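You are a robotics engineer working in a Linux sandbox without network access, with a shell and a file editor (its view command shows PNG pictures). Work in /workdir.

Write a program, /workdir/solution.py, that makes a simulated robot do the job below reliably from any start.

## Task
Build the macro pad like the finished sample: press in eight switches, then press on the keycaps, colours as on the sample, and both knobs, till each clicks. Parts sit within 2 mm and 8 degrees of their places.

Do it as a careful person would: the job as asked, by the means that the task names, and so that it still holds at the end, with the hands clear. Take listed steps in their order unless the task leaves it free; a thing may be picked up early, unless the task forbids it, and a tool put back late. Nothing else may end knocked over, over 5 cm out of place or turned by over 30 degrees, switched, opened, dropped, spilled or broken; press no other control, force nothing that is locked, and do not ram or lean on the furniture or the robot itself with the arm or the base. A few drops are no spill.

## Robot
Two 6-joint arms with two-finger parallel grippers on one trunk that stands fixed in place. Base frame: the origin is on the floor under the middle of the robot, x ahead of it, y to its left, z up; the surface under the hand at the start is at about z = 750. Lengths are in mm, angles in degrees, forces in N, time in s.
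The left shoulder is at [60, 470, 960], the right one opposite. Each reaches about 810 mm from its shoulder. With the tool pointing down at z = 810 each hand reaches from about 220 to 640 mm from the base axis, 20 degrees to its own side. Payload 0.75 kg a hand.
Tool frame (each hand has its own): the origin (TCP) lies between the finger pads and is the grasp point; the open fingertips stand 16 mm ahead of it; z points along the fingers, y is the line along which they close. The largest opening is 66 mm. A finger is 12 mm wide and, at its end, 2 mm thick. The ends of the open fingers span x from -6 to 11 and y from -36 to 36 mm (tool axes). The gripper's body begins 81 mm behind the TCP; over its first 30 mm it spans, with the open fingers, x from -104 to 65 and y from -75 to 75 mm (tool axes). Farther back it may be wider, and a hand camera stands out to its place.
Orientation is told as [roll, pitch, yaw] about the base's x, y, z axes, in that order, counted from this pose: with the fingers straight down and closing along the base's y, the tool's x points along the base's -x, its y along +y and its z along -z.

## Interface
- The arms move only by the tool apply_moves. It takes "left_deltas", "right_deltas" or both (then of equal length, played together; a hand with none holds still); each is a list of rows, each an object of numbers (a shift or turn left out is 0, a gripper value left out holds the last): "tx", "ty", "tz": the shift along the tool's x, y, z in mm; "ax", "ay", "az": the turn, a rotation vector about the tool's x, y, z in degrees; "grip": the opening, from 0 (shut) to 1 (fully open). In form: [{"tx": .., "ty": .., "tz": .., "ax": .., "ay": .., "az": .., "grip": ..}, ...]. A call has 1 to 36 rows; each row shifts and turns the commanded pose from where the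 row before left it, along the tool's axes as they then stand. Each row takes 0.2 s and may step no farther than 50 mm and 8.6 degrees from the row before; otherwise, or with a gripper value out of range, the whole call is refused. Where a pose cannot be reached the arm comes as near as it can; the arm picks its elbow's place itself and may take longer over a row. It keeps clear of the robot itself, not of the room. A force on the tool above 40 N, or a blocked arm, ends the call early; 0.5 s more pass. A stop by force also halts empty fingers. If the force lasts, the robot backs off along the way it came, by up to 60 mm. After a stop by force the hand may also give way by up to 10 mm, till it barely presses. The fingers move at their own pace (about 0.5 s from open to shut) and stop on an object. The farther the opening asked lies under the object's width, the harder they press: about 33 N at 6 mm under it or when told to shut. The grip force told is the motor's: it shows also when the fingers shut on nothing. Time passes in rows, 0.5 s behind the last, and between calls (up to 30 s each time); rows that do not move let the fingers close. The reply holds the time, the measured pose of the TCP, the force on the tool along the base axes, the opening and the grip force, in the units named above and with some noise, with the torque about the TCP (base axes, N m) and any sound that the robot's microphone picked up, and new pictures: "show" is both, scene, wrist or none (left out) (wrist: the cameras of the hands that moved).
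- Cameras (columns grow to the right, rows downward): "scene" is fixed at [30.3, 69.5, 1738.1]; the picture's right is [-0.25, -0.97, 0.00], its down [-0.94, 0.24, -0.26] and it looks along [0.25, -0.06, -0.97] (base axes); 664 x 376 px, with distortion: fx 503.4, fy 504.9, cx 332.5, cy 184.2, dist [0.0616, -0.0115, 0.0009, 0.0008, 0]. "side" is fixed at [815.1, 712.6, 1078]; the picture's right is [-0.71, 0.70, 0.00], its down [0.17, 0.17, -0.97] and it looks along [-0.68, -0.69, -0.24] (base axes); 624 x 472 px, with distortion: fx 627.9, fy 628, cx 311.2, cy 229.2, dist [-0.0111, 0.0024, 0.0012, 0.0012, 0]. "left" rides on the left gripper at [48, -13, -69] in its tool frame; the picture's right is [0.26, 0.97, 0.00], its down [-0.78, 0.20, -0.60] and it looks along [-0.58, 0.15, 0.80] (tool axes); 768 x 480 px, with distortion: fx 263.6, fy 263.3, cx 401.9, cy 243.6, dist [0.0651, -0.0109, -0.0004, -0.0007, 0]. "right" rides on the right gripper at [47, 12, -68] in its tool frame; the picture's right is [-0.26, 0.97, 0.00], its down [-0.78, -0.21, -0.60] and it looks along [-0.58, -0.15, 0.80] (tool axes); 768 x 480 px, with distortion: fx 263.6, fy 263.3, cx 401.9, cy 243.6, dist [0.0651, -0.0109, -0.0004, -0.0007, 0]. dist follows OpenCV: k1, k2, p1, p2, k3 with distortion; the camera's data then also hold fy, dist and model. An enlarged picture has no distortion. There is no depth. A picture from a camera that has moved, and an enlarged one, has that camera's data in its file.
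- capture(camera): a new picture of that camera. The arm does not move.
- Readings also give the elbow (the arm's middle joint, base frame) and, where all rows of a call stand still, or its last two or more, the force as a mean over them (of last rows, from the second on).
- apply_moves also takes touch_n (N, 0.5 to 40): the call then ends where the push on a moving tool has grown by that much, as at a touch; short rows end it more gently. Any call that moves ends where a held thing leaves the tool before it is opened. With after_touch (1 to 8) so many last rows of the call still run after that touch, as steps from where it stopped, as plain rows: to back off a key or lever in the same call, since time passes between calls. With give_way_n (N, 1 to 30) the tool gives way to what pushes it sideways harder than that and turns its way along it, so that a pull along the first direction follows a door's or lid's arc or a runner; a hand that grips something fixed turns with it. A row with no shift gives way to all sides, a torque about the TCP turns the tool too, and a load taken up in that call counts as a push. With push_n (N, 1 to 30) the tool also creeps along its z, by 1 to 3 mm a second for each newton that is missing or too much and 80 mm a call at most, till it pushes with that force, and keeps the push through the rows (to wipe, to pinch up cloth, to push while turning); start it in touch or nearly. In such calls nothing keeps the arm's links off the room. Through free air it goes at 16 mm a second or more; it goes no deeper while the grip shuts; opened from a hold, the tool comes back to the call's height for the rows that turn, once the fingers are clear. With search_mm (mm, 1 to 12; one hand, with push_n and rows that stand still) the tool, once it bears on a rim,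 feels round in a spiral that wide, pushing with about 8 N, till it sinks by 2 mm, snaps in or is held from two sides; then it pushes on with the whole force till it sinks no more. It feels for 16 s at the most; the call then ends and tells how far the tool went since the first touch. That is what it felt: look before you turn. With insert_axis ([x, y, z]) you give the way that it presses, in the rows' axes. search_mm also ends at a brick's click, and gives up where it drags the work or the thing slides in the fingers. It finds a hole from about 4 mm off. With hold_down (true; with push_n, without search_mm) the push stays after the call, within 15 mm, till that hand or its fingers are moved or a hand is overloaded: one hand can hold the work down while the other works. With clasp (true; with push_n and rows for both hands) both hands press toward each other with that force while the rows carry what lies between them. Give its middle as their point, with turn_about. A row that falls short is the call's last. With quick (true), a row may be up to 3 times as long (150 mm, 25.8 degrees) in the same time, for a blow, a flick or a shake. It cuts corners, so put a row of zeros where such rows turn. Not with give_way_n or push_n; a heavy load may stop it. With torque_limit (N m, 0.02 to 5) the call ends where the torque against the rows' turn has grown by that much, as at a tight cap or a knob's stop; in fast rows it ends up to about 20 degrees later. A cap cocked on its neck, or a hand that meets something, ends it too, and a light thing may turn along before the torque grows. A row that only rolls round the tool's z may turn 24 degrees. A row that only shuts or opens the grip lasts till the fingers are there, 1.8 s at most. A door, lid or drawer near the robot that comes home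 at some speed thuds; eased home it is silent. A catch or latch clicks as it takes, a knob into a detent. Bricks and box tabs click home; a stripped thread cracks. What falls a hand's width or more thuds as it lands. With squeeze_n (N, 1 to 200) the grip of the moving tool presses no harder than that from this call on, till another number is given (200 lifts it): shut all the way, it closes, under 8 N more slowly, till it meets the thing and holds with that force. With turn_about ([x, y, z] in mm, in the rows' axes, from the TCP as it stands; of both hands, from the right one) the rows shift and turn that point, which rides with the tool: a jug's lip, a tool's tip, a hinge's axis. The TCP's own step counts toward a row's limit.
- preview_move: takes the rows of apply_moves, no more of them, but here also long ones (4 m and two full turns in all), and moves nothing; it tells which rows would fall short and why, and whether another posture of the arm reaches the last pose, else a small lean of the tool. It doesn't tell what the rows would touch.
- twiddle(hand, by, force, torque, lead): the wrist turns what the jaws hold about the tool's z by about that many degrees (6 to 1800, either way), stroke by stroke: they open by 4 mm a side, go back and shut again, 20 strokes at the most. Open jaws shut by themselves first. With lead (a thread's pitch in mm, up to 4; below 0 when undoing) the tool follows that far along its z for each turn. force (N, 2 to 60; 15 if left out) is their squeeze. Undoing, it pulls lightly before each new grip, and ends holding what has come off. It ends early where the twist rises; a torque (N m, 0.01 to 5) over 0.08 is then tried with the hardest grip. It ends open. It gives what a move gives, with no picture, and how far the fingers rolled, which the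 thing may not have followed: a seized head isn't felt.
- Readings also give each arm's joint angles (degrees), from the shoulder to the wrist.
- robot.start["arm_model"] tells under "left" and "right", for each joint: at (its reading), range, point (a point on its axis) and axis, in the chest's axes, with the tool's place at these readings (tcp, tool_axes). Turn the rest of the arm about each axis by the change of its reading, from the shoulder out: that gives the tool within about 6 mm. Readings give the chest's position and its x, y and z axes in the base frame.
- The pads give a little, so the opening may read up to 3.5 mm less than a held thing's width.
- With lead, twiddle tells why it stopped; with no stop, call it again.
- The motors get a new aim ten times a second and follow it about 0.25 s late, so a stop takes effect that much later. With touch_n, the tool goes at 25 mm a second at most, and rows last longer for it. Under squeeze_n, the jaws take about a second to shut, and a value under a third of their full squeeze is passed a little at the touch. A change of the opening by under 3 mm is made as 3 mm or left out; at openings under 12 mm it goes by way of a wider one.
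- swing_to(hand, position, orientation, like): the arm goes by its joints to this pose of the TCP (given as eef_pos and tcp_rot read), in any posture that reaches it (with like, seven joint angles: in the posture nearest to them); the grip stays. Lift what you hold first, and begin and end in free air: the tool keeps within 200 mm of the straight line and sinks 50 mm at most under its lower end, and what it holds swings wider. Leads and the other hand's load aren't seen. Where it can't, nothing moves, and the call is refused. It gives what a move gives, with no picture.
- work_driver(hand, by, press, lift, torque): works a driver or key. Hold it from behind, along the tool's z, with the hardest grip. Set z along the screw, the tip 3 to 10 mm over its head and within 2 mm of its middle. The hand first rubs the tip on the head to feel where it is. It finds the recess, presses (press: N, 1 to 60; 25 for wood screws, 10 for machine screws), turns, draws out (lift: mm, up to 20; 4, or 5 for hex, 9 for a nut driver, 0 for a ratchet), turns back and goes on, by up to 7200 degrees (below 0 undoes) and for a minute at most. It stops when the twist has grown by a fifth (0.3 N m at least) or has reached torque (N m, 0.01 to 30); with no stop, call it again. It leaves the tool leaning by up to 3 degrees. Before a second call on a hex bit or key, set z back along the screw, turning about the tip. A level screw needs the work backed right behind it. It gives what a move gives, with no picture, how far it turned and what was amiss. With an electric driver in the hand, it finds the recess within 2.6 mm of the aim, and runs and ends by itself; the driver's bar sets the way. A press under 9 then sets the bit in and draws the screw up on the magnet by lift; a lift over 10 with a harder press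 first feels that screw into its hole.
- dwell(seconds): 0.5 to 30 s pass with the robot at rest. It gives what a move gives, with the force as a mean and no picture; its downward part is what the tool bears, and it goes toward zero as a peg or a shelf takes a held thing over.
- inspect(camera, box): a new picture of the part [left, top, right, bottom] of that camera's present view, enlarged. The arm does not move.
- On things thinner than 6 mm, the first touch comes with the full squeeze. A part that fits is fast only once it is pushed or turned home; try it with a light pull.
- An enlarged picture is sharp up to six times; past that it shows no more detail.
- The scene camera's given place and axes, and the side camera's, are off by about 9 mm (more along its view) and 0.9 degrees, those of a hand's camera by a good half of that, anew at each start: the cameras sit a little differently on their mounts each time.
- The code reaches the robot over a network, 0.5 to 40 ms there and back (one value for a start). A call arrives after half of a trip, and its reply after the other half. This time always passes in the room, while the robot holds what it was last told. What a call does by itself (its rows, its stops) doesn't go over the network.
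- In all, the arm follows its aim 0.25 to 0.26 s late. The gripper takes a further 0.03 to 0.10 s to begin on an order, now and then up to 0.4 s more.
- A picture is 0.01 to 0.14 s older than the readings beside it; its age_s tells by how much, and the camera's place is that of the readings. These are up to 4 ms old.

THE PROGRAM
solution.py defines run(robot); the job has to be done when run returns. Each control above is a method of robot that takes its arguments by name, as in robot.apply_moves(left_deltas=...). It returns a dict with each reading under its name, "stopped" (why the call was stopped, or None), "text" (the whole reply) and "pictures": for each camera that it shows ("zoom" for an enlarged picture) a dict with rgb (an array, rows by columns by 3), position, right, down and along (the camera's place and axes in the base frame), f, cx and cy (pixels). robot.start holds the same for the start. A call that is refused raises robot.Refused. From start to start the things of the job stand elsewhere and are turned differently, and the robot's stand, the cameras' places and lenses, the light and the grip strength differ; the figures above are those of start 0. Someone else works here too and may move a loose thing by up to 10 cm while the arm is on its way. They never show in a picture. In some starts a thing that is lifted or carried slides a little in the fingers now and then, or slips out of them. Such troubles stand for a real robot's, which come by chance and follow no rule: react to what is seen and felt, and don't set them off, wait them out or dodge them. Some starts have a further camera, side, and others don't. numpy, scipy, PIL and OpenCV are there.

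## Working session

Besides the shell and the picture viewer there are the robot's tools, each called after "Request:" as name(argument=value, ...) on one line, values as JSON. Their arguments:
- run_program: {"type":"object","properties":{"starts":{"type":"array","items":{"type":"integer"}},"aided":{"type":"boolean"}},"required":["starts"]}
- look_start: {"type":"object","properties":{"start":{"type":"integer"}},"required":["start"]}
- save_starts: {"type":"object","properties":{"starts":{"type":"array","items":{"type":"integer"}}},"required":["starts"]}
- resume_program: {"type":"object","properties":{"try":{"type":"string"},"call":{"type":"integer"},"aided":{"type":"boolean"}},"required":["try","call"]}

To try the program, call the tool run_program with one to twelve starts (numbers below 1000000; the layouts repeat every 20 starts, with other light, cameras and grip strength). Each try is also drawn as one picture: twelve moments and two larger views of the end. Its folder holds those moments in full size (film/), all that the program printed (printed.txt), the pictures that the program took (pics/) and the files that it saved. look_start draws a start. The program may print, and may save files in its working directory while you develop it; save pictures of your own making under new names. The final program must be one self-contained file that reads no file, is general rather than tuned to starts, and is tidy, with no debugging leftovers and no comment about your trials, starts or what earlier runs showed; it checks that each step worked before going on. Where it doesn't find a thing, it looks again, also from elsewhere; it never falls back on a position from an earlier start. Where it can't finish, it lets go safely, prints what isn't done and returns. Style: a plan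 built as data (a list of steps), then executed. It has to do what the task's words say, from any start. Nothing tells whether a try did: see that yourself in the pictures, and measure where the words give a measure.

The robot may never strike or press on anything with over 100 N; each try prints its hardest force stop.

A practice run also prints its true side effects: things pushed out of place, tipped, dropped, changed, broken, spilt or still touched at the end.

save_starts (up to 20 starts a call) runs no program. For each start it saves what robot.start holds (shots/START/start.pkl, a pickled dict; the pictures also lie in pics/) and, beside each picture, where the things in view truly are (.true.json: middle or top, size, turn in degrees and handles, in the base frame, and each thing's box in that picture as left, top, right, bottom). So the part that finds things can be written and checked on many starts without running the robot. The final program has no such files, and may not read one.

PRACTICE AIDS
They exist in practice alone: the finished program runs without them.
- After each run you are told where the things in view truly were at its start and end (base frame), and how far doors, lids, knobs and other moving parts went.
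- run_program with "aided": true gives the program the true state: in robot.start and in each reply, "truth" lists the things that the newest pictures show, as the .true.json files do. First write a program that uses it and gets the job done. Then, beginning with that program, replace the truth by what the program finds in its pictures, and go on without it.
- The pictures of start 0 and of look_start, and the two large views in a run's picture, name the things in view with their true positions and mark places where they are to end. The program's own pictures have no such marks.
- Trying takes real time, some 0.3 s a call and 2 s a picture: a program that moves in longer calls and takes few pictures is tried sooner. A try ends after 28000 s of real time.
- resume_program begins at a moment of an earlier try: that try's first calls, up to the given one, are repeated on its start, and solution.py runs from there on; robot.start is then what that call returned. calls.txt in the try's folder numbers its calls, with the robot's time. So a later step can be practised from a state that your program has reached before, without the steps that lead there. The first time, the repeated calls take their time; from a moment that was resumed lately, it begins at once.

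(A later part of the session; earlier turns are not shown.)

```bash
cd /workdir; cat src/20_shapes.py src/30_fit.py
```

```text
# ---------------------------------------------------------------- shapes of the things (mm)

DESK = 750.0
PLATE_HEIGHT = 18.0
CASE_HALF = np.array([64.0, 46.0])
PITCH = 19.05
KEYS = [np.array([-45.0 + PITCH * i, y]) for y in (-27.0, 27.0) for i in range(4)]
SHAFTS = [np.array([45.0, y]) for y in (-24.0, 24.0)]
ANY, BRIGHT, DARK, RED, BLUE = range(5)  # how the inner side of an edge differs from the outer one


def stands(T):
    """Whether a part is upright, or at most leans."""
    return angle(T[:3, 2], UP) < 42


def is_plumb(T):
    return angle(T[:3, 2], UP) < 10


def settled(shape, T):
    """The pose of a part that lies about: if it seems nearly plumb, it is so exactly."""
    if not is_plumb(T):
        return T
    return flat_pose(apply(T, shape.centre), yaw_of(T)) @ pose(-shape.centre)


def ring(half, radius, z, centre=(0, 0), steps=5):
    """Corners of a rounded rectangle, anticlockwise."""
    t = np.radians(np.arange(4)[:, None] * 90 + np.linspace(0, 90, steps)).ravel()
    corner = np.repeat([[1, 1], [-1, 1], [-1, -1], [1, -1]], steps, 0) * (np.asarray(half) - radius)
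    return np.c_[corner + radius * np.c_[np.cos(t), np.sin(t)] + centre, np.full(len(t), z)]


def circle(radius, z, centre=(0, 0), steps=32):
    t = np.arange(steps) * 2 * np.pi / steps
    return np.c_[radius * np.c_[np.cos(t), np.sin(t)] + centre, np.full(steps, z)]


def edges(loop, kind=ANY, step=1.0, margin=0.0):
    """Samples along a closed loop. Each row: point, tangent, kind of edge."""
    span = np.roll(loop, -1, 0) - loop
    length = np.linalg.norm(span, axis=1)
    keep = length > 2 * margin + 0.25
    loop, span, length = loop[keep], span[keep], length[keep]
    count = np.maximum(1, np.round((length - 2 * margin) / step)).astype(int)
    side = np.repeat(np.arange(len(loop)), count)
    share = (np.arange(len(side)) - (np.cumsum(count) - count)[side] + 0.5) / count[side]
    tangent = unit(span)[side]
    along = margin + share * (length[side] - 2 * margin)
    return np.c_[loop[side] + tangent * along[:, None], tangent, np.full(len(side), kind)]


class Solid:
    """A convex body."""

    def __init__(self, *loops):
        self.corners = np.vstack(loops)
        self.planes = np.unique(ConvexHull(self.corners).equations.round(4), axis=0)

    def hides(self, points, eye, margin):
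        """Which points have this body, grown by margin, between them and the eye."""
        depth = margin - self.planes[:, 3] - points @ self.planes[:, :3].T
        rate = (eye - points) @ self.planes[:, :3].T
        cut = depth / np.where(abs(rate) < 1e-9, 1e-9, rate)
        return np.where(rate < 0, cut, 0).max(1) < np.where(rate > 0, cut, 1).min(1)

    def distance(self, points):
        """About how far the points lie outside."""
        return (points @ self.planes[:, :3].T + self.planes[:, 3]).max(-1)

    def outline(self, eye, step=1.0):
        """Edge samples along the silhouette, anticlockwise as seen from the eye."""
        axes = rot_between(UP, unit(eye - self.corners.mean(0)))
        rays = (self.corners - eye) @ axes
        flat = (1000 * rays[:, :2] / -rays[:, 2:]).astype(np.float32)
        return edges(self.corners[cv2.convexHull(flat, returnPoints=False).ravel()], ANY, step)


@dataclass(eq=False)
class Shape:
    name: str
    solids: list  # the bodies that it is made of
    creases: np.ndarray  # edge samples that are fixed on it
    outlined: list = field(default_factory=list)  # the bodies whose silhouettes count as edges
    lowest: float = -np.inf  # edges below this z don't count
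    fallen: np.ndarray = None  # the creases that count instead if it doesn't stand upright

    def __post_init__(self):
        self.corners = np.vstack([s.corners for s in self.solids])
        self.hull = Solid(self.corners)
        self.height = self.corners[:, 2].max()
        self.centre = (self.corners.min(0) + self.corners.max(0)) / 2

    def hides(self, points, eye, margin):
        return np.any([s.hides(points, eye, margin) for s in self.solids], axis=0)

    def samples(self, T, eye):
        """The edge samples, in its own frame, that an eye sees if it is at the pose T."""
        eye = apply(inv(T), eye)
        creases, outlined = (self.creases, self.outlined) if self.fallen is None or stands(T) \
            else (self.fallen, self.solids)
        rows = np.vstack([creases] + [s.outline(eye) for s in outlined])
        rows = rows[rows[:, 2] > self.lowest]
        return rows[~self.hides(rows[:, :3], eye, -0.08)]


def make_switch():
    base = Solid(ring(6.3, 0.8, 0.0), ring(6.85, 0.8, 0.9), ring(6.95, 0.5, 5.0))
    flange = Solid(ring(7.8, 0.8, 5.0), ring(7.8, 0.8, 6.0))
    top = Solid(ring(7.35, 0.8, 6.0), ring(6.5, 1.0, 11.15), ring(6.08, 0.8, 11.58))
    bars = [Solid(ring(h, 0.1, 11.6, steps=2), ring(h, 0.1, 15.17, steps=2)) for h in ((2.0, 0.66), (0.66, 2.0))]
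    creases = np.vstack([
        edges(ring(3.32, 0, 11.6), RED, 0.5, 0.4),
        edges(ring(6.08, 0.8, 11.58), BRIGHT, 1.2, 0.3),
        edges(ring(6.5, 1.0, 11.15), ANY, 1.2, 0.3),
        edges(ring(7.8, 0.8, 6.0), ANY, 1.0, 0.3),
        edges(ring(7.8, 0.8, 5.0), BRIGHT, 1.2, 0.3)])
    fallen = np.vstack([edges(ring(6.3, 0.8, 0.0), ANY, 1.5, 0.3), edges(ring(7.8, 0.8, 5.0), BRIGHT, 0.4, 0.3)])
    return Shape("switch", [base, flange, top] + bars, creases, bars, fallen=fallen)


def make_cap():
    body = Solid(ring(9.0, 1.08, 0.0), ring(8.82, 1.08, 2.47), ring(7.25, 1.95, 10.87))
    top = edges(ring(7.25, 1.95, 10.87))
    rim = np.vstack([edges(ring(7.8, 0.4, 0.0)[::-1], DARK), edges(ring(9.0, 1.08, 0.0), ANY, 2.0)])
    return Shape("cap", [body], top, [body], fallen=np.vstack([top, rim]))


def make_knob():
    body = Solid(circle(9.5, 0.0), circle(10.0, 0.6), circle(10.0, 15.0), circle(9.04, 16.0))
    top = np.vstack([edges(circle(9.04, 16.0, steps=48)), edges(circle(10.0, 15.0))])
    bore = np.vstack([edges(circle(9.4, -0.01, steps=48)), edges(circle(4.15, 0.0), ANY, 0.4)])
    return Shape("knob", [body], top, [body], fallen=np.vstack([top, bore]))


def make_case():
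    """Its origin is the middle of the plate's top; x points to the knobs' end."""
    body = Solid(ring(CASE_HALF, 4.0, -PLATE_HEIGHT), ring(CASE_HALF, 4.0, -0.8), ring(CASE_HALF - 0.8, 3.5, -0.01))
    shafts = [Solid(circle(3.0, 0.0, c, 12), circle(3.0, 11.6, c, 12), circle(2.4, 12.0, c, 12)) for c in SHAFTS]
    creases = [edges(ring((35.0, 10.0), 0, 0.0, (-16.42, 0)), ANY, 2.0, 1.0),
               edges(ring(CASE_HALF - 0.3, 4.0, -0.35), BLUE, 4.0, 1.0)]
    creases += [edges(ring(7.75, 0, 0.0, c), DARK, 2.2, 1.0) for c in KEYS]
    creases += [edges(circle(5.5, 1.5, c, 16), ANY, 3.0) for c in SHAFTS]
    creases += [edges(circle(1.95, 0.05, (x, y), 8), ANY, 3.0) for x in (-59.55, 59.55) for y in (-41.5, 41.5)]
    return Shape("case", [body] + shafts, np.vstack(creases))


def make_sample():
    """The case with all its caps and knobs on."""
    tops = [Solid(apply(seat, shape.corners)) for shape in (CAP, KNOB) for seat in SEATS[shape]]
    return Shape("sample", CASE.solids + tops, CASE.creases[CASE.creases[:, 6] != DARK],
                 [top for top in tops if top.corners[:, 0].max() > 40])


SWITCH, CAP, KNOB, CASE = make_switch(), make_cap(), make_knob(), make_case()
SEATS = {SWITCH: [pose([*c, -5.0]) for c in KEYS], CAP: [pose([*c, 5.3]) for c in KEYS],
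         KNOB: [pose([*c, 2.0]) for c in SHAFTS]}
SAMPLE = make_sample()
PLATE = Shape("plate", CASE.solids[:1], CASE.creases)


def finger(side, opening):
    """The last 14 mm of one finger, in the tool's frame."""
    tip = np.array([[7.85, 0, 16], [7.85, 1.53, 16], [-2.14, 1.53, 16], [-2.14, 0, 16]])
    slope = np.array([[0.15, 0.09, -1], [0.19, 0.46, -1], [-0.34, 0.46, -1], [-0.34, 0.09, -1]])
    return (np.vstack([tip, tip + 45 * slope]) + [0, opening / 2 - 0.09, 0]) * [1, side, 1]


def make_fingers(opening):
    """Both fingers, in the tool's frame. Only their ends have edges, as they bulge farther up."""
    bodies = [Solid(finger(side, opening)) for side in (-1, 1)]
    return Shape("fingers", bodies, np.zeros((0, 7)), bodies, lowest=2.0)


# ---------------------------------------------------------------- fitting shapes to pictures

CONTRAST = np.array([[0, 0, 0], [0.58, 0.58, 0.58], [-0.58, -0.58, -0.58], [0.82, -0.41, -0.41], [-0.71, 0, 0.71]])


class View:
    """An undistorted picture together with the believed pose of its camera."""

    def __init__(self, picture, camera):
        self.rgb = picture["rgb"]
        self.f = picture["f"]
        self.centre = np.array([picture["cx"], picture["cy"]])
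        self.camera = camera
        self.soft = cv2.GaussianBlur(np.sqrt(self.rgb.astype(np.float32) + 6), (0, 0), 0.8)

    def reduced(self, point, scale):
        """The same view with no more than so many pixels per mm at a point."""
        share = scale / self.scale(point)
        if share > 0.9:
            return self
        rgb = cv2.resize(self.rgb, None, fx=share, fy=share, interpolation=cv2.INTER_AREA)
        cx, cy = (self.centre + 0.5) * share - 0.5
        return View({"rgb": rgb, "f": self.f * share, "cx": cx, "cy": cy}, self.camera)

    @property
    def eye(self):
        return self.camera[:3, 3]

    def project(self, points):
        p = apply(inv(self.camera), points)
        return p[..., :2] / np.maximum(p[..., 2:], 1.0) * self.f + self.centre

    def rays(self, pixels):
        flat = (np.asarray(pixels, float) - self.centre) / self.f
        return np.concatenate([flat, np.ones_like(flat[..., :1])], -1) @ self.camera[:3, :3].T

    def on_level(self, pixels, z):
        """Where the pixels' rays meet the height z."""
        rays = self.rays(pixels)
        return self.eye + rays * (z - self.eye[2]) / np.minimum(rays[..., 2:], -1e-3)

    def inside(self, pixels, margin=2):
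        size = np.array(self.rgb.shape[1::-1])
        return np.all((pixels > margin) & (pixels < size - 1 - margin), axis=-1)

    def scale(self, point):
        """Pixels per mm at a point."""
        return self.f / max(apply(inv(self.camera), point)[2], 1.0)

    def read(self, pixels, image=None):
        pixels = pixels.astype(np.float32)
        image = self.soft if image is None else image
        return cv2.remap(image, pixels[..., 0], pixels[..., 1], cv2.INTER_LINEAR, borderMode=cv2.BORDER_REPLICATE)

    def covered(self, points, blockers, margin=0.6):
        """Which points lie behind one of the (shape, pose) pairs."""
        hidden = np.zeros(len(points), bool)
        for shape, T in blockers:
            back = inv(T)
            hidden |= shape.hides(apply(back, points), apply(back, self.eye), margin)
        return hidden


class Edges:
    """The picture's edge strength across each visible edge sample of a shape at a pose."""

    def __init__(self, view, shape, T, reach, blockers=()):
        rows = shape.samples(T, view.eye)
        self.total = len(rows)
        points = apply(T, rows[:, :3])
        pixels = view.project(points)
        keep = view.inside(pixels, 3) & ~view.covered(points, blockers)
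        self.rows, self.points, self.pixels = rows[keep], points[keep], pixels[keep]
        self.view, self.reach = view, int(np.ceil(reach))
        if len(self.rows) < 8:
            raise Lost(f"too little of the {shape.name} is in view")
        tangent = unit(view.project(self.points + 0.1 * self.rows[:, 3:6] @ T[:3, :3].T) - self.pixels)
        self.normal = np.c_[-tangent[:, 1], tangent[:, 0]]
        across = np.arange(-self.reach - 2, self.reach + 3)
        line = self.pixels[:, None] + across[:, None] * self.normal[:, None]
        profile = sum(view.read(line + k * tangent[:, None]) for k in (-1.5, 0, 1.5)) / 3
        step = profile[:, :-2] - profile[:, 2:]
        kind = self.rows[:, 6].astype(int)
        signed = np.maximum(np.einsum("nsc,nc->ns", step, CONTRAST[kind]), 0)
        self.strength = np.where((kind == ANY)[:, None], np.linalg.norm(step, axis=2), signed)
        self.strength *= view.inside(line[:, 1:-1], 0)

    def jacobian(self, points, pivot):
        """Pixels across each edge per mm and per degree (about the pivot) of the shape's motion."""
        axes = self.view.camera[:3, :3]
        p = (points - self.view.eye) @ axes
        pull = np.c_[self.normal, -(self.normal * p[:, :2]).sum(1) / p[:, 2]] * self.view.f / p[:, 2:]
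        pull = pull @ axes.T
        return np.c_[pull, np.radians(np.cross(points - pivot, pull))]

    def peaks(self, count=4, floor=0.3):
        """Offsets and strengths of the strongest edges across each sample."""
        a, b, c = self.strength[:, :-2], self.strength[:, 1:-1], self.strength[:, 2:]
        height = np.where((b >= a) & (b > c) & (b > floor), b, 0)
        offset = np.arange(-self.reach, self.reach + 1) + 0.5 * (a - c) / np.minimum(a - 2 * b + c, -1e-6)
        best = np.argsort(-height, axis=1)[:, :count]
        return np.take_along_axis(offset, best, 1), np.take_along_axis(height, best, 1)

    def votes(self, offsets, blur):
        """How well edges are met if the samples move by these offsets (one row of them for each guess)."""
        place, height = self.peaks(6)
        grid = np.arange(-self.reach - 1, self.reach + 2)
        near = np.exp(-0.5 * ((grid[:, None] - place[:, None]) / blur) ** 2)
        merit = (near * (height / (height + 1.0))[:, None]).max(2)
        merit[:, [0, -1]] = 0
        index = np.clip(np.rint(offsets).astype(int) + self.reach + 1, 0, len(grid) - 1)
        return merit[np.arange(len(merit)), index].mean(-1)


@dataclass
class Fit:
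    pose: np.ndarray
    score: float  # share of the visible edge samples that lie on an edge of the picture
    visible: float  # share of the edge samples that nothing else hides
    spread: np.ndarray  # covariance of shift and turn about the shape's centre


def information(shift, turn, axes=np.eye(3)):
    """Inverse covariance of a pose, from its standard deviations along the given axes."""
    result = np.zeros((6, 6))
    result[:3, :3] = axes @ np.diag(1 / (np.ones(3) * shift) ** 2) @ axes.T
    result[3:, 3:] = axes @ np.diag(1 / (np.ones(3) * turn) ** 2) @ axes.T
    return result


def refine(view, shape, T, prior, info, blockers=(), reaches=(6, 3, 2)):
    """Pull the shape onto the picture's edges, held near the prior pose by the information matrix."""
    middle = pose(shape.centre)
    for reach in reaches:
        seen = Edges(view, shape, T, reach + 1, blockers)
        place, height = seen.peaks()
        merit = height / (height + 0.7)
        index = np.arange(len(place))
        for width in np.geomspace(0.7 * reach, max(0.3 * reach, 0.7), 4):
            points = apply(T, seen.rows[:, :3])
            miss = place - ((view.project(points) - seen.pixels) * seen.normal).sum(1)[:, None]
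            weight = merit / (1 + (miss / width) ** 2) ** 2
            pick = weight.argmax(1)
            miss, weight = miss[index, pick], weight[index, pick]
            J = seen.jacobian(points, apply(T, shape.centre))
            noise = max(width, 0.8) ** 2
            H = J.T @ (J * weight[:, None]) / noise + info
            pull = J.T @ (weight * miss) / noise + info @ gap(T @ middle, prior @ middle)
            T = moved(T @ middle, np.linalg.solve(H, pull)) @ inv(middle)
    hit = (merit[index, pick] > 0) * np.exp(-0.5 * (miss / 0.8) ** 2) * np.sqrt(merit[index, pick])
    return Fit(T, float(hit.mean()), len(hit) / seen.total, np.linalg.inv(H))


def locate(view, shape, guess, info, blockers=(), reach=4.0, tries=3, prior=None):
    """Search up to reach mm around the guess, then refine the best few places."""
    pivot = apply(guess, shape.centre)
    scale = view.scale(pivot)
    span = max(reach * scale, 3.0)
    seen = Edges(view, shape, guess, 1.42 * span, blockers)
    pitch = max(1.0, span / 14)
    steps = np.arange(-np.ceil(span / pitch), np.ceil(span / pitch) + 1) * pitch
    shifts = np.stack(np.meshgrid(steps, steps), -1)
    score = seen.votes(shifts @ seen.normal.T, max(1.5, pitch)).astype(np.float32)
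    tops = np.argwhere(score == cv2.dilate(score, np.ones((3, 3))))
    tops = sorted(tops, key=lambda ij: -score[tuple(ij)])[:tries]
    fits = []
    for ij in tops:
        start = shifted(guess, view.camera[:3, :2] @ shifts[tuple(ij)] / scale)
        fits.append(refine(view, shape, start, guess if prior is None else prior, info, blockers))
    return max(fits, key=lambda fit: fit.score)
```

```bash
cd /workdir; cat src/35_find.py src/60_grasp.py
```

```text
# ---------------------------------------------------------------- finding things in pictures

SURE = {SWITCH: 0.5, CAP: 0.63, KNOB: 0.63}  # the score from which on a fit tells what the thing is
SURE_FALLEN = 0.52
RESTING_TILTS = {SWITCH: (80, 104, 139, 180), CAP: (101, 180), KNOB: (90, 180)}


class Map:
    """A view redrawn as if from straight above, true to scale at one level. Rows run along x, columns along y."""

    def __init__(self, view, centre, half, scale):
        x, y = (np.arange(-h, h, 1 / scale) for h in half)
        self.points = np.stack(np.meshgrid(x, y, [0.0], indexing="ij"), -1)[:, :, 0] + centre
        self.scale = scale
        view = view.reduced(centre, 1.4 * scale)
        pixels = view.project(self.points)
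        self.valid = view.inside(pixels, 1)
        self.rgb = view.read(pixels, view.rgb).astype(np.float32)

    def offsets(self, half):
        """The x and y (mm) of the cells of a square filter."""
        steps = np.arange(-int(half * self.scale), int(half * self.scale) + 1) / self.scale
        return np.stack(np.meshgrid(steps, steps, indexing="ij"), -1)

    def mean(self, image, mask):
        """The image's mean under a mask, for each place of the mask."""
        return cv2.filter2D(image, -1, (mask / mask.sum()).astype(np.float32), borderType=cv2.BORDER_REPLICATE)

    def peaks(self, merit, floor, spacing):
        """The cells where the merit is highest within spacing mm, best first."""
        size = 2 * int(spacing * self.scale) + 1
        tops = (merit == cv2.dilate(merit, np.ones((size, size)))) & (merit > floor) & self.valid
        return sorted(map(tuple, np.argwhere(tops)), key=lambda cell: -merit[cell])


def pad_guesses(view, centre):
    """Rough poses of whatever has a pad's blue rim."""
    top = Map(view, np.r_[centre[:2], DESK + PLATE_HEIGHT], (260, 340), 0.5)
    blueness = np.clip(np.log((top.rgb[..., 2] + 8) / (top.rgb[..., 0] + 8)), -0.4, 0.3) * top.valid
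    yaws = np.arange(0, 180, 6)
    merits = []
    for yaw in yaws:
        beyond = (abs(top.offsets(100) @ rot([0, 0, yaw])[:2, :2]) - CASE_HALF).max(-1)
        merits.append(top.mean(blueness, abs(beyond + 4) < 4) - top.mean(blueness, abs(beyond - 10) < 6))
    merits = np.array(merits)
    return [flat_pose(top.points[cell], yaws[merits[:, cell[0], cell[1]].argmax()])
            for cell in top.peaks(merits.max(0), 0.2, 40)[:4]]


def fit_pad(view, shape, guesses, blockers=(), reach=12.0):
    """Coarse to fine, so that the camera's pose may be some degrees off."""
    centre = guesses[0][:3, 3]
    coarse = view.reduced(centre, 1.0)
    fit = max((locate(coarse, shape, guess, information([15, 15, 8], [4, 4, 8]), blockers, reach) for guess in guesses),
              key=lambda f: f.score)
    return unslipped(view, shape, fit, blockers)


def unslipped(view, shape, fit, blockers):
    """Refine a pad's fit, trying also one key's pitch to either side, where many of its edges match as well."""
    coarse = view.reduced(fit.pose[:3, 3], 2.0)
    starts = [fit.pose @ pose([shift, 0, 0]) for shift in (0, -PITCH, PITCH)]
    fit = max((refine(coarse, shape, T, T, information(10, 5), blockers) for T in starts), key=lambda f: f.score)
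    return refine(view, shape, fit.pose, fit.pose, information(10, 5), blockers)


def tones(rgb):
    """Redness, blueness and brightness, on scales on which shading and wood grain are small."""
    r, g, b = np.moveaxis(np.log(np.asarray(rgb, np.float32) + 12), -1, 0)
    return np.stack([r - g, 0.7 * (b - g), 0.35 * np.maximum(r, g)], -1)


def spots(view, centre, half, level=DESK + 9):
    """Places where something of a part's size, and not dark, stands out from all around it; the clearest first."""
    top = Map(view, np.r_[centre[:2], level], half, 1.0)
    image = tones(top.rgb)
    sharp, smooth = cv2.GaussianBlur(image, (0, 0), 0.9), cv2.GaussianBlur(image, (0, 0), 2.4)
    contrasts = []
    for direction in np.radians(np.arange(0, 360, 36)):
        step = np.float32([[1, 0, 19 * np.cos(direction)], [0, 1, 19 * np.sin(direction)]])
        difference = sharp - cv2.warpAffine(smooth, step, smooth.shape[1::-1], borderMode=cv2.BORDER_REPLICATE)
        contrasts.append(np.linalg.norm(difference, axis=-1))
    light = np.clip(1 + (sharp[..., 2] - np.median(sharp[top.valid, 2]) + 0.1) / 0.15, 0, 1)
    merit = top.mean(np.sort(contrasts, axis=0)[1:4].mean(0) * light, np.linalg.norm(top.offsets(7), axis=-1) < 7)
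    merit = cv2.GaussianBlur(merit, (0, 0), 2.0)
    return [(top.points[cell], merit[cell]) for cell in top.peaks(merit, 0.09, 9)]


def upright(shape, point):
    """Poses of a part that stands with its middle at a point, at every turn that looks different."""
    return [flat_pose(point - shape.centre, yaw) for yaw in ([0] if shape is KNOB else [0, 30, 60])]


def tumbled(shape, view, point, floor):
    """Poses of a part that is seen at a point and lies on its side or upside down."""
    poses = []
    for tilt in RESTING_TILTS[shape]:
        period = 360 if tilt < 180 else 1 if shape is KNOB else 90
        for yaw in range(0, period, 15 if shape is KNOB else 30):
            R = rot([0, 0, yaw]) @ rot([tilt, 0, 0])
            height = ((shape.centre - shape.corners) @ R[2]).max()
            poses.append(pose(view.on_level(view.project(point), floor + height) - R @ shape.centre, R))
    return poses


def tilted(shape, T, degrees, ways):
    """The pose tilted about the part's middle in so many directions."""
    turns = [rot([0, 0, yaw]) @ [degrees, 0, 0] for yaw in np.arange(ways) * 360 / ways]
    return [moved(T @ pose(shape.centre), np.r_[0, 0, 0, turn]) @ pose(-shape.centre) for turn in turns]


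def fit_part(view, shape, guesses, blockers=(), reach=6.0, depths=(0,), slack=(2.0, 6.0)):
    """The best fit from several guesses, each tried at several depths. The slack is in height and in tilt."""
    centre = apply(guesses[0], shape.centre)
    coarse = view.reduced(centre, 3.0)
    held = information([10, 10, 0.5 * slack[0]], [0.5 * slack[1], 0.5 * slack[1], 15])
    loose = information([10, 10, 2 * slack[0]], [slack[1], slack[1], 15])
    fits = [locate(coarse, shape, shifted(guess, depth * unit(centre - view.eye)), held, blockers, reach, 2)
            for guess in guesses for depth in depths]
    starts = [fit.pose for fit in sorted(fits, key=lambda f: -f.score)[:3]]
    finer = view.reduced(centre, 6.0)
    fits = [refine(finer, shape, T, T, loose, blockers) for T in starts]
    best = max(fits, key=lambda f: f.score).pose
    top = apply(best, shape.height * UP)
    for depth in (-3, -1.5, 1.5, 3):  # edges that lie close together are easily mixed up at a wrong depth
        T = shifted(best, depth * unit(top - view.eye))
        fits.append(refine(finer, shape, T, T, held, blockers, (3, 2)))
    starts = [fit.pose for fit in sorted(fits, key=lambda f: -f.score)[:3]]
    fit = max((refine(view, shape, T, T, loose, blockers) for T in starts), key=lambda f: f.score)
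    if not stands(fit.pose):
        fit.score -= min(0.2, discord(view, shape, fit.pose))
    return fit


def tints(view, T, solid, grow, others=()):
    """The tones along a body's outline, drawn in or out by a factor, where the other bodies don't hide it."""
    middle, eye = solid.corners.mean(0), apply(inv(T), view.eye)
    points = middle + grow * (solid.outline(eye, 2.0)[:, :3] - middle)
    seen = ~np.any([np.zeros(len(points), bool)] + [other.hides(points, eye, 0) for other in others], axis=0)
    return tones(view.read(view.project(apply(T, points))[None], view.rgb)[0])[seen]


def discord(view, shape, T):
    """How badly the colours suit a fallen part, whose few edges are easily met by chance."""
    if shape is SWITCH:
        base, flange, top = shape.solids[:3]
        black, white = tints(view, T, base, 0.7, [flange, top]), tints(view, T, top, 0.75, [base, flange])
        faults = [np.median(black[:, 2]) - 1.45] if len(black) > 5 else []
        if len(white) > 5:
            faults += [1.75 - np.percentile(white[:, 2], 75), norm(np.median(white[:, :2], axis=0)) - 0.17]
    else:
        inside, outside = tints(view, T, shape.hull, 0.6), tints(view, T, shape.hull, 1.4)
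        own = np.r_[np.median(inside[:, :2], axis=0), np.percentile(inside[:, 2], 75)]
        contrast = np.percentile(np.linalg.norm(outside - own, axis=1), 30)
        faults = [own[1] + 0.42] if shape is KNOB else [2 * (0.15 - contrast), 1.8 - own[2] - 0.3 * norm(own[:2])]
    return np.maximum(faults, 0).sum()


def face(view, T, height, half=5.0):
    """The colours on a square in the middle of a part's top, 0.25 mm apart."""
    steps = np.arange(-half, half + 0.1, 0.25)
    points = np.stack(np.meshgrid(steps, steps, [height]), -1)[:, :, 0]
    return view.read(view.project(apply(T, points)), view.rgb)


def hue(view, T):
    """The colour of a cap, whatever its brightness: near zero for white, else of length one."""
    tone = tones(np.median(face(view, T, CAP.height if stands(T) else CAP.centre[2]), axis=(0, 1)))[:2]
    return tone / max(norm(tone), 0.45)


def hue_if_seen(view, T, blockers):
    """A cap's hue; not a number if its top is hidden."""
    corners = apply(T, ring(5.0, 0, CAP.height, steps=1))
    hidden = view.covered(corners, blockers, 2).any() or not view.inside(view.project(corners)).all()
    return np.full(2, np.nan) if hidden else hue(view, T)


def lettering(view, T):
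    """How strongly thin strokes show on a cap's top."""
    grey = cv2.GaussianBlur(np.log(face(view, T, CAP.height, 5.5).mean(-1, dtype=np.float32) + 20), (0, 0), 1.0)
    closed, opened = (cv2.morphologyEx(grey, way, np.ones((7, 7))) for way in (cv2.MORPH_CLOSE, cv2.MORPH_OPEN))
    return np.percentile(closed - opened, 96) if stands(T) else 0.0


def margin(shape, fit):
    """By how much a fit is better than those that other things get."""
    return fit.score - (SURE[shape] if stands(fit.pose) else SURE_FALLEN) - max(0.0, 0.75 - fit.visible)


def identify(view, point, floor, blockers, astray=(), reach=7.0):
    """The shape and the fit that best explain what is seen at a point. The shapes that are astray may have fallen."""
    def guesses(shape, lift):
        return upright(shape, view.on_level(view.project(point), floor + lift + shape.centre[2]))

    fits = {shape: fit_part(view, shape, guesses(shape, 2), blockers, reach, (-3, 3) if shape is KNOB else (0,))
            for shape in SURE}
    if max(margin(*item) for item in fits.items()) < 0.06:
        for shape in [shape for shape in fits if fits[shape].score > 0.25]:
            leaning = [T for guess in guesses(shape, 4) for T in tilted(shape, guess, 22, 6)]
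            other = fit_part(view, shape, leaning, blockers, reach, slack=(2, 12))
            fits[shape] = max(fits[shape], other, key=lambda fit: fit.score)
    found = list(fits.items())
    if max(margin(*item) for item in found) < 0.12:
        found += [(shape, fit_part(view, shape, tumbled(shape, view, point, floor), blockers, reach + 1, slack=(2, 8)))
                  for shape in astray]
    return max(found, key=lambda item: margin(*item))


def oddness(top, radius):
    """For each cell of a map, how much the colour within the radius differs from the prevailing one."""
    tone = cv2.GaussianBlur(tones(top.rgb)[..., :2], (0, 0), 0.5 * radius * top.scale)
    return np.linalg.norm(tone - np.median(tone[top.valid], axis=0), axis=-1)


def roughness(top, radius):
    """For each cell of a map, how much the most striking feature within the radius stands out."""
    image = cv2.GaussianBlur(tones(top.rgb), (0, 0), 1.5 * top.scale)
    detail = np.linalg.norm(image - cv2.GaussianBlur(image, (0, 0), 6 * top.scale), axis=-1)
    dark = image[..., 2] < np.median(image[top.valid, 2]) - 0.25
    detail[dark | ~top.valid] = 1
    return cv2.dilate(detail, (np.linalg.norm(top.offsets(radius), axis=-1) <= radius).astype(np.uint8))


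# ---------------------------------------------------------------- choosing grasps

@dataclass(frozen=True)
class Handling:
    width: float  # between the jaws
    waist: float  # how far above its underside the part is that wide
    level: float  # of the fingertips above the part's underside
    rim: float  # how far above its seat the part may meet the hole, the stem or the shaft
    entered: float  # how far above its seat it is at most once it has found its way in
    pushes: tuple  # the forces to press it with while it is held
    shrink: float  # by which share pictures show it too near


HANDLING = {SWITCH: Handling(15.6, 5.5, 3.5, 5.0, 4.7, (6,), 0.01),
            CAP: Handling(18.0, 2.0, 2.5, 5.0, 3.3, (6, 9, 12, 16, 20), 0.005),
            KNOB: Handling(20.0, 8.0, 4.0, 10.0, 7.5, (6, 11, 16, 20), 0.005)}
LEANS = (0, -8, 8, -15, 15, -22, 22, -29, 29, -35, 35, -41, -46)
TIPPING_LEANS = [(34, -42), (-42, 34)] + [(lean, lean) for lean in LEANS[::2]]  # on taking a part and on letting it go
PAD_MIDDLE = 2.9  # the fingertips' middle along the tool's x
WIDE, NARROW = 14.0, 6.0  # how much wider than a part the fingers open to take it, and to let it go
SQUEEZE = 30.0


@dataclass(frozen=True)
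class Seat:
    shape: Shape
    index: int

    def __str__(self):
        return f"{self.shape.name} {self.index + 1}"

    def pose(self, pad):
        return pad @ SEATS[self.shape][self.index]

    def turns(self, pad):
        """The part's poses in the seat at which the fingers are clear of its neighbours."""
        return [self.pose(pad) @ flat_pose(0, yaw) for yaw in range(0, 360, 30 if self.shape is KNOB else 180)]


@dataclass
class Route:
    """A way to move a part with one hand, from and to poses in whose frame the jaws close along y."""
    strain: float
    arm: Arm
    lean: float
    start: np.ndarray
    end: np.ndarray


def fingertip(lean):
    """The point that stands for the fingertips: the more the tool leans, the nearer to their lower corner."""
    return np.array([PAD_MIDDLE - 3.5 * np.clip(lean / 20, -1, 1), 0, 16.0])


def hold(shape, lean):
    """The tool's pose in the frame of a part that it holds."""
    tip = fingertip(lean)
    rise = (5 - abs(tip[0] - PAD_MIDDLE)) * abs(np.sin(np.radians(lean)))
    return pose([0, 0, HANDLING[shape].level + rise], tool_turn(0, lean)) @ pose(-tip)


def grasp_frame(shape, T, yaw):
    """The upright frame to hold a part by, as near to a yaw as its sides allow. A tilted part is held by its waist."""
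    across, handling = rot([0, 0, yaw])[:, 1], HANDLING[shape]
    if shape is not KNOB:
        sides = [*T[:3, :2].T, *-T[:3, :2].T]
        across = max(sides, key=lambda side: side @ across - (0 if stands(T) else 4 * abs(side[2])))
    elif abs(T[2, 2]) < 0.75:
        across = max([np.cross(UP, T[:3, 2]), np.cross(T[:3, 2], UP)], key=lambda side: side @ across)
    foot = T[:3, 3] if is_plumb(T) else apply(T, handling.waist * UP) - (handling.level + 5) * UP
    if stands(T):  # the fingertips stay above what it leans on
        prop = apply(T, shape.corners[shape.corners[:, 2] < 0.1])[:, 2].max()
        foot = np.r_[foot[:2], max(foot[2], prop - handling.level)]
    return flat_pose(foot, np.degrees(np.arctan2(-across[0], across[1])))


def all_sides(shape, T):
    return [grasp_frame(shape, T, yaw_of(T) + yaw) for yaw in range(0, 360, 30 if shape is KNOB else 90)]


def finger_points(opening):
    return np.vstack([tip[:4] + share * (tip[4:] - tip[:4]) for tip in (finger(-1, opening), finger(1, opening))
                      for share in (0, 0.15, 0.3, 0.5, 0.75)])


def strain(arm, T, opening, obstacles):
    """How awkward a pose of the tool is; infinite if the arm can't take it."""
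    q = arm.chain.posture(T)
    if q is None:
        return np.inf
    body = apply(T, hand_points(opening))
    points = np.vstack([apply(T, finger_points(opening)), body])
    room = min([shape.hull.distance(apply(inv(P), points)).min() for shape, P in obstacles
                if norm(P[:2, 3] - T[:2, 3]) < (200 if shape.corners.max() > 40 else 60)], default=np.inf)
    height = body[:-8, 2].min() - DESK
    slant = angle(T[:3, :3] @ (arm.chain.mount[:3, 3] - fingertip(0)), UP)
    stretch = arm.chain.stretch(T)
    worries = [angle(T[:3, 2], -UP) / 12, (stretch - 545) / 18, (stretch - 576) / 6, (abs(q[5]) - 125) / 20,
               (4 - room) / 1.2, (15 - clear_of_stand(T, opening)) / 7, (55 - height) / 15, (slant - 45) / 10,
               3 - arm.chain.leeway(q)]
    return float(np.sum(np.maximum(worries, 0) ** 2)) if height > 10 else np.inf


def ways(arms, shape, poses, spare, obstacles):
    """For each arm and lean, the least strain of holding a part at one of the poses, and that pose."""
    opening = HANDLING[shape].width + spare
    return {(arm, lean): min(((strain(arm, P @ hold(shape, lean), opening, obstacles), P) for P in poses),
                             key=lambda way: way[0]) for arm in arms for lean in LEANS}


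def best_route(starts, ends, care=1.0):
    """The easiest way with one grasp; the strain at the end counts care times."""
    return min((Route(starts[key][0] + care * ends[key][0], *key, starts[key][1], ends[key][1]) for key in starts),
               key=lambda route: route.strain)


def easiest(options):
    return min(way[0] for way in options.values())
```

```bash
cd /workdir; cat src/10_base.py | sed -n 1,40p; cat src/50_arm.py
```

```text
import contextlib
import itertools
from dataclasses import dataclass, field

import cv2
import numpy as np
from scipy.spatial import ConvexHull
from scipy.spatial.transform import Rotation


class Trouble(Exception):
    """Something didn't go as planned."""


class Lost(Trouble):
    """A thing wasn't found where it was looked for."""


class Blocked(Trouble):
    """The hand doesn't get down to where it should be free to go."""


class Unreachable(Trouble):
    """The arm can't take a pose."""


# ---------------------------------------------------------------- geometry

UP = np.array([0.0, 0.0, 1.0])
TOOL_DOWN = np.diag([-1.0, 1.0, -1.0])


def unit(v):
    v = np.asarray(v, float)
    return v / (np.linalg.norm(v, axis=-1, keepdims=True) + 1e-12)


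def rot(degrees):
    """Rotation matrix of a rotation vector."""
    return cv2.Rodrigues(np.radians(np.asarray(degrees, float)))[0]
# ---------------------------------------------------------------- moving an arm

FULL_OPENING = 66.0
# How far each joint rests from its aim (degrees) after it has slid downward, and after it has slid upward.
USUAL_LAG = np.array([[0.18, 2.2, 0.65, 0.22, 0.35, 0.25], [-0.14, 0.25, -0.25, -0.25, -0.2, -0.15]])
STIFFNESS = np.array([4.7, 4.7, 4.7, 1.55, 1.55, 1.55])  # N m per degree
SHOULDER_DOWN = np.array([0, 1.0, 0, 0, 0, 0])
STAND_FRONT, STAND_TOP = 186.0, 826.0
WHOLE_PICTURE, FINGERS_BOX = (0, 0, 768, 480), (274, 130, 530, 290)
HIGH, LOW = DESK + 125, DESK + 80  # the tool's height for travel with empty fingers, and with a part


def tool_turn(yaw, lean=0.0):
    """The tool pointing down, turned by yaw and then leant about its closing line (its camera rises)."""
    return rot([0, 0, yaw]) @ TOOL_DOWN @ rot([0, lean, 0])


def hand_points(opening):
    """Points that span the gripper's body, its camera and the bulges of its fingers, in the tool's frame."""
    return np.vstack([box_corners((-104, 65), (-75, -37, 0, 37, 75), (-81,)), box_corners((36, 64), (-26, 26), (-58,)),
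                      box_corners((-22, 20), (-opening / 2 - 36, opening / 2 + 36), (-46,)),
                      box_corners((-6, 11), (-opening / 2 - 3, opening / 2 + 3), (16,))])


def clear_of_stand(T, opening):
    """How far the hand stays from the slab that the arms stand on."""
    points = apply(T, hand_points(opening))
    return np.maximum(points[:, 0] - STAND_FRONT, points[:, 2] - STAND_TOP).min()


class Arm:
    """Moves one hand to true poses, allowing for the errors of the readings and for the joints' friction."""

    def __init__(self, robot, side):
        self.robot, self.side = robot, side
        self.chain = Chain(robot.start, side)
        self.outward = np.sign(self.chain.shoulder[1])
        self.rest = pose([270, self.chain.shoulder[1], DESK + 250], tool_turn(0))
        self.lag = USUAL_LAG.copy()
        self.bias = np.zeros(6)  # of the angles that the replies give, against those that the pictures give
        self.clicks = 0
        self.note(robot.start)
        self.lose_aim()

    def note(self, reply):
        rough = np.array(reply[self.side + "_joint angles"])[JOINTS]
        exact = self.chain.backward(tool_as_read(reply, self.side), rough)
        self.q = (rough if exact is None else exact) + self.bias
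        self.just_moved = True
        self.opening = reply[self.side + "_opening"]

    def call(self, control, **arguments):
        """Work one of the robot's controls, and listen for a click."""
        try:
            reply = control(**arguments)
        except self.robot.Refused as refusal:
            raise Unreachable(f"the {self.side} hand refused: {refusal}") from refusal
        self.clicks += any(line.startswith("heard") and "snap" in line for line in reply["text"].splitlines())
        return reply

    @property
    def tool(self):
        return self.chain.tool(self.q)

    @property
    def parked(self):
        return norm(gap(self.tool, self.rest)[:3]) < 50

    @property
    def fingers(self):
        """As something that hides what is behind it."""
        return [(make_fingers(self.opening), self.tool)]

    def lose_aim(self):
        """After a stop the motors aim at about the measured pose."""
        self.aim, self.commanded, self.adrift = self.q.copy(), self.chain.forward(self.q)[0], True

    def resync(self):
        """In free air: set the motors' aim outright, as rows only tell steps."""
        self.aim = self.q - self.lag.mean(0)
        T = self.chain.forward(self.aim)[0]
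        position = T[:3, 3].round(1).tolist()
        turn = Rotation.from_matrix(T[:3, :3] @ TOOL_DOWN).as_euler("xyz", degrees=True).round(1).tolist()
        self.note(self.call(self.robot.swing_to, hand=self.side, position=position, orientation=turn,
                            like=np.insert(self.aim, 2, 0).tolist()))
        self.commanded, self.adrift = pose_from(position, turn), False

    def send(self, aims, grip=None, **options):
        """Play a list of joint aims, one row each, or more where a step is too long."""
        rows, stations = [], []
        for aim in aims:
            goal = self.chain.forward(aim)[0]
            whole = gap(self.commanded, goal)
            for left in range(int(max(norm(whole[:3]) / 48, norm(whole[3:]) / 8.4)) + 1, 0, -1):
                shift, turn = gap(self.commanded, goal).reshape(2, 3) / left @ self.commanded[:3, :3]
                shift, turn = shift.round(1), turn.round(2)
                rows.append(dict(zip(("tx", "ty", "tz", "ax", "ay", "az"), np.r_[shift, turn].tolist())))
                self.commanded = self.commanded @ pose(shift, rot(turn))
                stations.append(self.commanded)
        if grip is not None:
            rows[0]["grip"] = float(np.clip(grip / FULL_OPENING, 0, 1))
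        self.aim = np.array(aims[-1])
        for first in range(0, len(rows), 36):
            self.play(rows[first:first + 36], **options)
            self.expect(gap(self.chain.forward(self.q)[0], stations[first:first + 36][-1]), 60, 9)

    def expect(self, miss, shift, turn):
        """Give up a move that has missed its end by more than this."""
        if norm(miss[:3]) > shift or norm(miss[3:]) > turn:
            self.lose_aim()
            raise Unreachable(f"the {self.side} hand fell short")

    def play(self, rows, **options):
        try:
            reply = self.call(self.robot.apply_moves, **{self.side + "_deltas": rows}, **options)
            self.note(reply)
            if reply["stopped"]:
                raise Trouble(f"the {self.side} hand was {reply['stopped']}")
        except Trouble:
            self.lose_aim()
            raise

    def aim_for(self, q, sliding):
        """Aim beyond q by as much as friction holds back joints that slide up (1), down (-1) or not at all."""
        return q - self.lag.mean(0) - sliding * (self.lag[1] - self.lag[0]) / 2

    def follow(self, track, learn=0.3, **options):
        """Go through a list of joint angles, and learn from where the joints come to rest."""
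        if self.adrift:
            self.resync()
        aims, q, sliding, before = [], self.q, np.zeros(6), self.q
        for goal in track:
            sliding = np.clip(sliding + (goal - q) / 0.06, -1, 1)
            steps = 1 + int(abs(goal[2] - q[2]) / (0.14 * min(goal[2], q[2]) + 1))  # a straight elbow swings out
            aims += [self.aim_for(station, sliding) for station in np.linspace(q, goal, steps + 1)[1:]]
            q = goal
        self.send(aims, **options)
        miss = gap(self.tool, self.chain.tool(q))
        self.expect(miss, 30, 5)
        self.adrift = norm(miss[:3]) > 7
        stirred = np.ptp(np.vstack([track, before]), axis=0) > 0.3
        for joint in np.flatnonzero((abs(sliding) == 1) & stirred):
            way = int(sliding[joint] > 0)
            self.lag[way, joint] += learn * np.clip(self.q[joint] - q[joint], -1, 1)
        self.lag = np.clip(self.lag, USUAL_LAG - 1.5, USUAL_LAG + 1.5)

    def angles_for(self, T, near=None):
        q = self.chain.angles_for(T, self.q if near is None else near)
        if q is None or self.chain.leeway(q) < 0.15:
            raise Unreachable(f"the {self.side} hand can't get to {T[:3, 3].round()}")
        return q

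    def posture(self, T):
        q = self.chain.posture(T)
        if q is None:
            raise Unreachable(f"the {self.side} hand has no good posture at {T[:3, 3].round()}")
        return q

    def trace(self, q, goals, pace, ending=()):
        """Joint angles along straight lines through the goals, pace mm apart; the last steps are those given."""
        track, T = [], self.chain.tool(q)
        for goal in goals:
            whole = gap(T, goal)
            length = max(norm(whole[:3]), norm(whole[3:]) * pace / 7.5, 1e-3)
            rests = [rest for rest in np.cumsum([0, *ending]) if rest < length] if goal is goals[-1] else [0]
            count = int((length - rests[-1]) / pace) + 1
            for rest in [*np.linspace(length, rests[-1], count + 1)[1:], *rests[-2::-1]]:
                q = self.angles_for(between(T, goal, 1 - rest / length), q)
                track.append(q)
            T = goal
        return track

    def go(self, *goals, pace=40.0, fine=False, **options):
        """Go along straight lines; a fine move ends slowly."""
        track = self.trace(self.q, goals, pace, (3, 3, 3, 6) if fine else (5,))
        self.follow(track, 0.6 if fine else 0.25, **options)

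    def lift(self, height):
        """Rise from a tight place. The joints first take up their friction, so that they start together."""
        track = self.trace(self.q, [shifted(self.tool, 5 * UP), shifted(self.tool, height * UP)], 15, (5,))
        self.follow([self.q + np.clip(track[0] - self.q, -0.05, 0.05), *track], 0.25)

    def raised(self, q, height):
        """The angles that have the tool straight above where it is at q, at the height or as near as can be."""
        T = self.chain.tool(q)
        for rise in np.arange(height - T[2, 3], 0, -15):
            if self.chain.stretch(shifted(T, rise * UP)) < FARTHEST + 3:
                higher = self.chain.angles_for(shifted(T, rise * UP), q)
                if higher is not None and self.chain.leeway(higher) > 0.5:
                    return higher
        return q

    def travel(self, q, height, pace=40.0, **options):
        """Go to the angles q: up to the height, across by the joints, and down."""
        up, over = self.raised(self.q, height), self.raised(q, height)
        track = [] if up is self.q else self.trace(self.q, [self.chain.tool(up)], pace)
        sweep = [self.chain.tool(up + share * (over - up)) for share in np.linspace(0, 1, 9)]
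        length = sum(max(norm(gap(A, B)[:3]), norm(gap(A, B)[3:]) * pace / 7.5) for A, B in zip(sweep, sweep[1:]))
        shares = np.linspace(0, 1, int(length / pace) + 2)[1:]
        if over is q and length > 10:
            shares = np.r_[shares * (1 - 5 / length), 1]
        track += [self.raised(up + share * (over - up), height) for share in shares]
        if over is not q:
            track += self.trace(over, [self.chain.tool(q)], pace, (5,))
        self.follow(track, 0.25, **options)

    def viewpoint(self, target, distance, turn=0.0, lean=0.0, aside=0.0):
        """Angles at which the camera sees the target from that distance, a little beyond the fingertips.

        The turn is counted from the arm's own direction, and the tool leans outward as far as the reach demands.
        """
        eye = self.chain.true_mount[:3, 3]
        sight = eye + distance * unit([-0.25, -0.05 * np.sign(eye[1]), 1])
        outward = rot([0, 0, self.chain.heading(target)])
        for more in (0, 6, -6, 12, -12, 18, 24, 30, 36, 42, 48):
            R = outward @ rot([aside, -lean - more, 0]) @ tool_turn(turn)
            T = pose(target - R @ sight, R)
            q = self.chain.posture(T)
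            if q is not None and clear_of_stand(T, FULL_OPENING) > 0:
                return q
        raise Unreachable(f"the {self.side} hand can't look at {np.round(target)}")

    def swing_at(self, point):
        """Where a point of the tool is, and how it moves per degree of each joint."""
        p = apply(self.tool, point)
        return p, self.chain.sensitivity(self.q, p)[:3, :6]

    def drop(self, point):
        """The way that a point of the tool takes for each mm that the shoulder lowers it."""
        J = self.swing_at(point)[1]
        return J[:, 1] / -J[2, 1]

    def line_up(self, point, spot, height, slacks):
        """Hover so that lowering the shoulder alone takes the tool's point through the spot."""
        for attempt, slack in enumerate(slacks):
            (p, J), drop = self.swing_at(point), self.drop(point)
            miss, excess = (p + (p[2] - spot[2]) * drop - spot)[:2], p[2] - spot[2] - height
            if norm(miss) < slack and abs(excess) < 0.6 * height + 0.3:
                break
            if attempt > 1 and excess > 5:
                raise Blocked(f"something is in the {self.side} hand's way")
            start = spot - height * drop
            change = np.r_[np.linalg.solve(J[:, :3], start - p), 0, 0, 0]
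            rise = np.linalg.solve(self.chain.jacobian(self.q), np.r_[UP, 0, 0, 0]) * [0, 1, 1, 0, 1, 0]
            rise[[1, 2]] = np.linalg.solve(J[:, :3], UP - J[:, 4] * rise[4])[[1, 2]]
            aside = np.zeros(6)
            if abs(change[0]) * norm(J[:, 0]) > 0.6 * slack:
                aside[0] = -0.05
            else:
                change[0] = 0
            self.follow([self.q + change + h * (rise + aside) for h in (12, 12, 9, 6, 3, 0)], 0.6)

    def lower(self, point, level, force=0.0, steps=2):
        """Lower the tool's point to a level by the shoulder, and lean on it straight down with a force."""
        p, J = self.swing_at(point)
        q = self.q + SHOULDER_DOWN * max(0.0, (level - p[2]) / J[2, 1])
        aim = self.aim_for(q, SHOULDER_DOWN) - np.degrees(J[2]) * force / 1000 / STIFFNESS
        first = self.aim_for(self.q, SHOULDER_DOWN) if self.aim[1] < self.q[1] - self.lag[1, 1] else self.aim
        self.send([first + (aim - first) * (i + 1) / steps for i in range(steps)])

    def sink(self, point, level):
        """Lower the tool's point to about a level in free air, in small steps, as the shoulder's friction varies."""
        self.lower(point, level + 2.5)
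        for _ in range(10):
            p, J = self.swing_at(point)
            if p[2] < level + 0.7:
                return
            self.send([self.aim + SHOULDER_DOWN * min(p[2] - level, 1.5) / -J[2, 1]])
        if p[2] > level + 1.5:
            raise Blocked(f"something is under the {self.side} hand's fingers")

    def set_grip(self, opening, **options):
        self.play([{"grip": float(np.clip(opening / FULL_OPENING, 0, 1))}], **options)

    def look(self, box=WHOLE_PICTURE):
        """An undistorted picture of a part of the hand camera's view."""
        picture = self.call(self.robot.inspect, camera=self.side, box=[int(v) for v in box])["pictures"]["zoom"]
        q = self.chain.backward(camera_as_read(picture) @ inv(self.chain.mount), self.q)
        if q is not None:
            self.bias += self.just_moved * np.clip(q - self.q, -0.3, 0.3)
            self.q, self.just_moved = q, False
        return View(picture, self.chain.camera(self.q))

    def box_around(self, points, least=128):
        """The part of the hand camera's view that holds the points, in the shape of a picture."""
        lens = self.robot.start["pictures"][self.side]
        p = apply(inv(self.chain.camera(self.q)), points)
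        flat = p[:, :2] / np.maximum(p[:, 2:], 10.0)
        r2 = np.minimum((flat ** 2).sum(1, keepdims=True), 3.0)
        pixels = flat * (1 + lens["dist"][0] * r2 + lens["dist"][1] * r2 ** 2) * lens["f"] + [lens["cx"], lens["cy"]]
        low, high = pixels.min(0), pixels.max(0)
        half = np.array([0.5, 0.3125]) * np.clip(max(high[0] - low[0], 1.6 * (high[1] - low[1])), least, 768)
        middle = np.clip((low + high) / 2, half, np.array(WHOLE_PICTURE[2:]) - half)
        return np.r_[middle - half, middle + half].round()

    def look_at(self, shape, T, grow):
        return self.look(self.box_around(apply(T, shape.centre + grow * (shape.corners - shape.centre))))

    def rise(self):
        """Get clear after trouble, which may have taught it a false friction."""
        self.lag = USUAL_LAG.copy()
        if self.tool[2, 3] < LOW - 15:
            self.travel(self.raised(self.q, LOW), LOW, pace=15)

    def park(self):
        if not self.parked:
            self.travel(self.posture(self.rest), HIGH, grip=FULL_OPENING)
```

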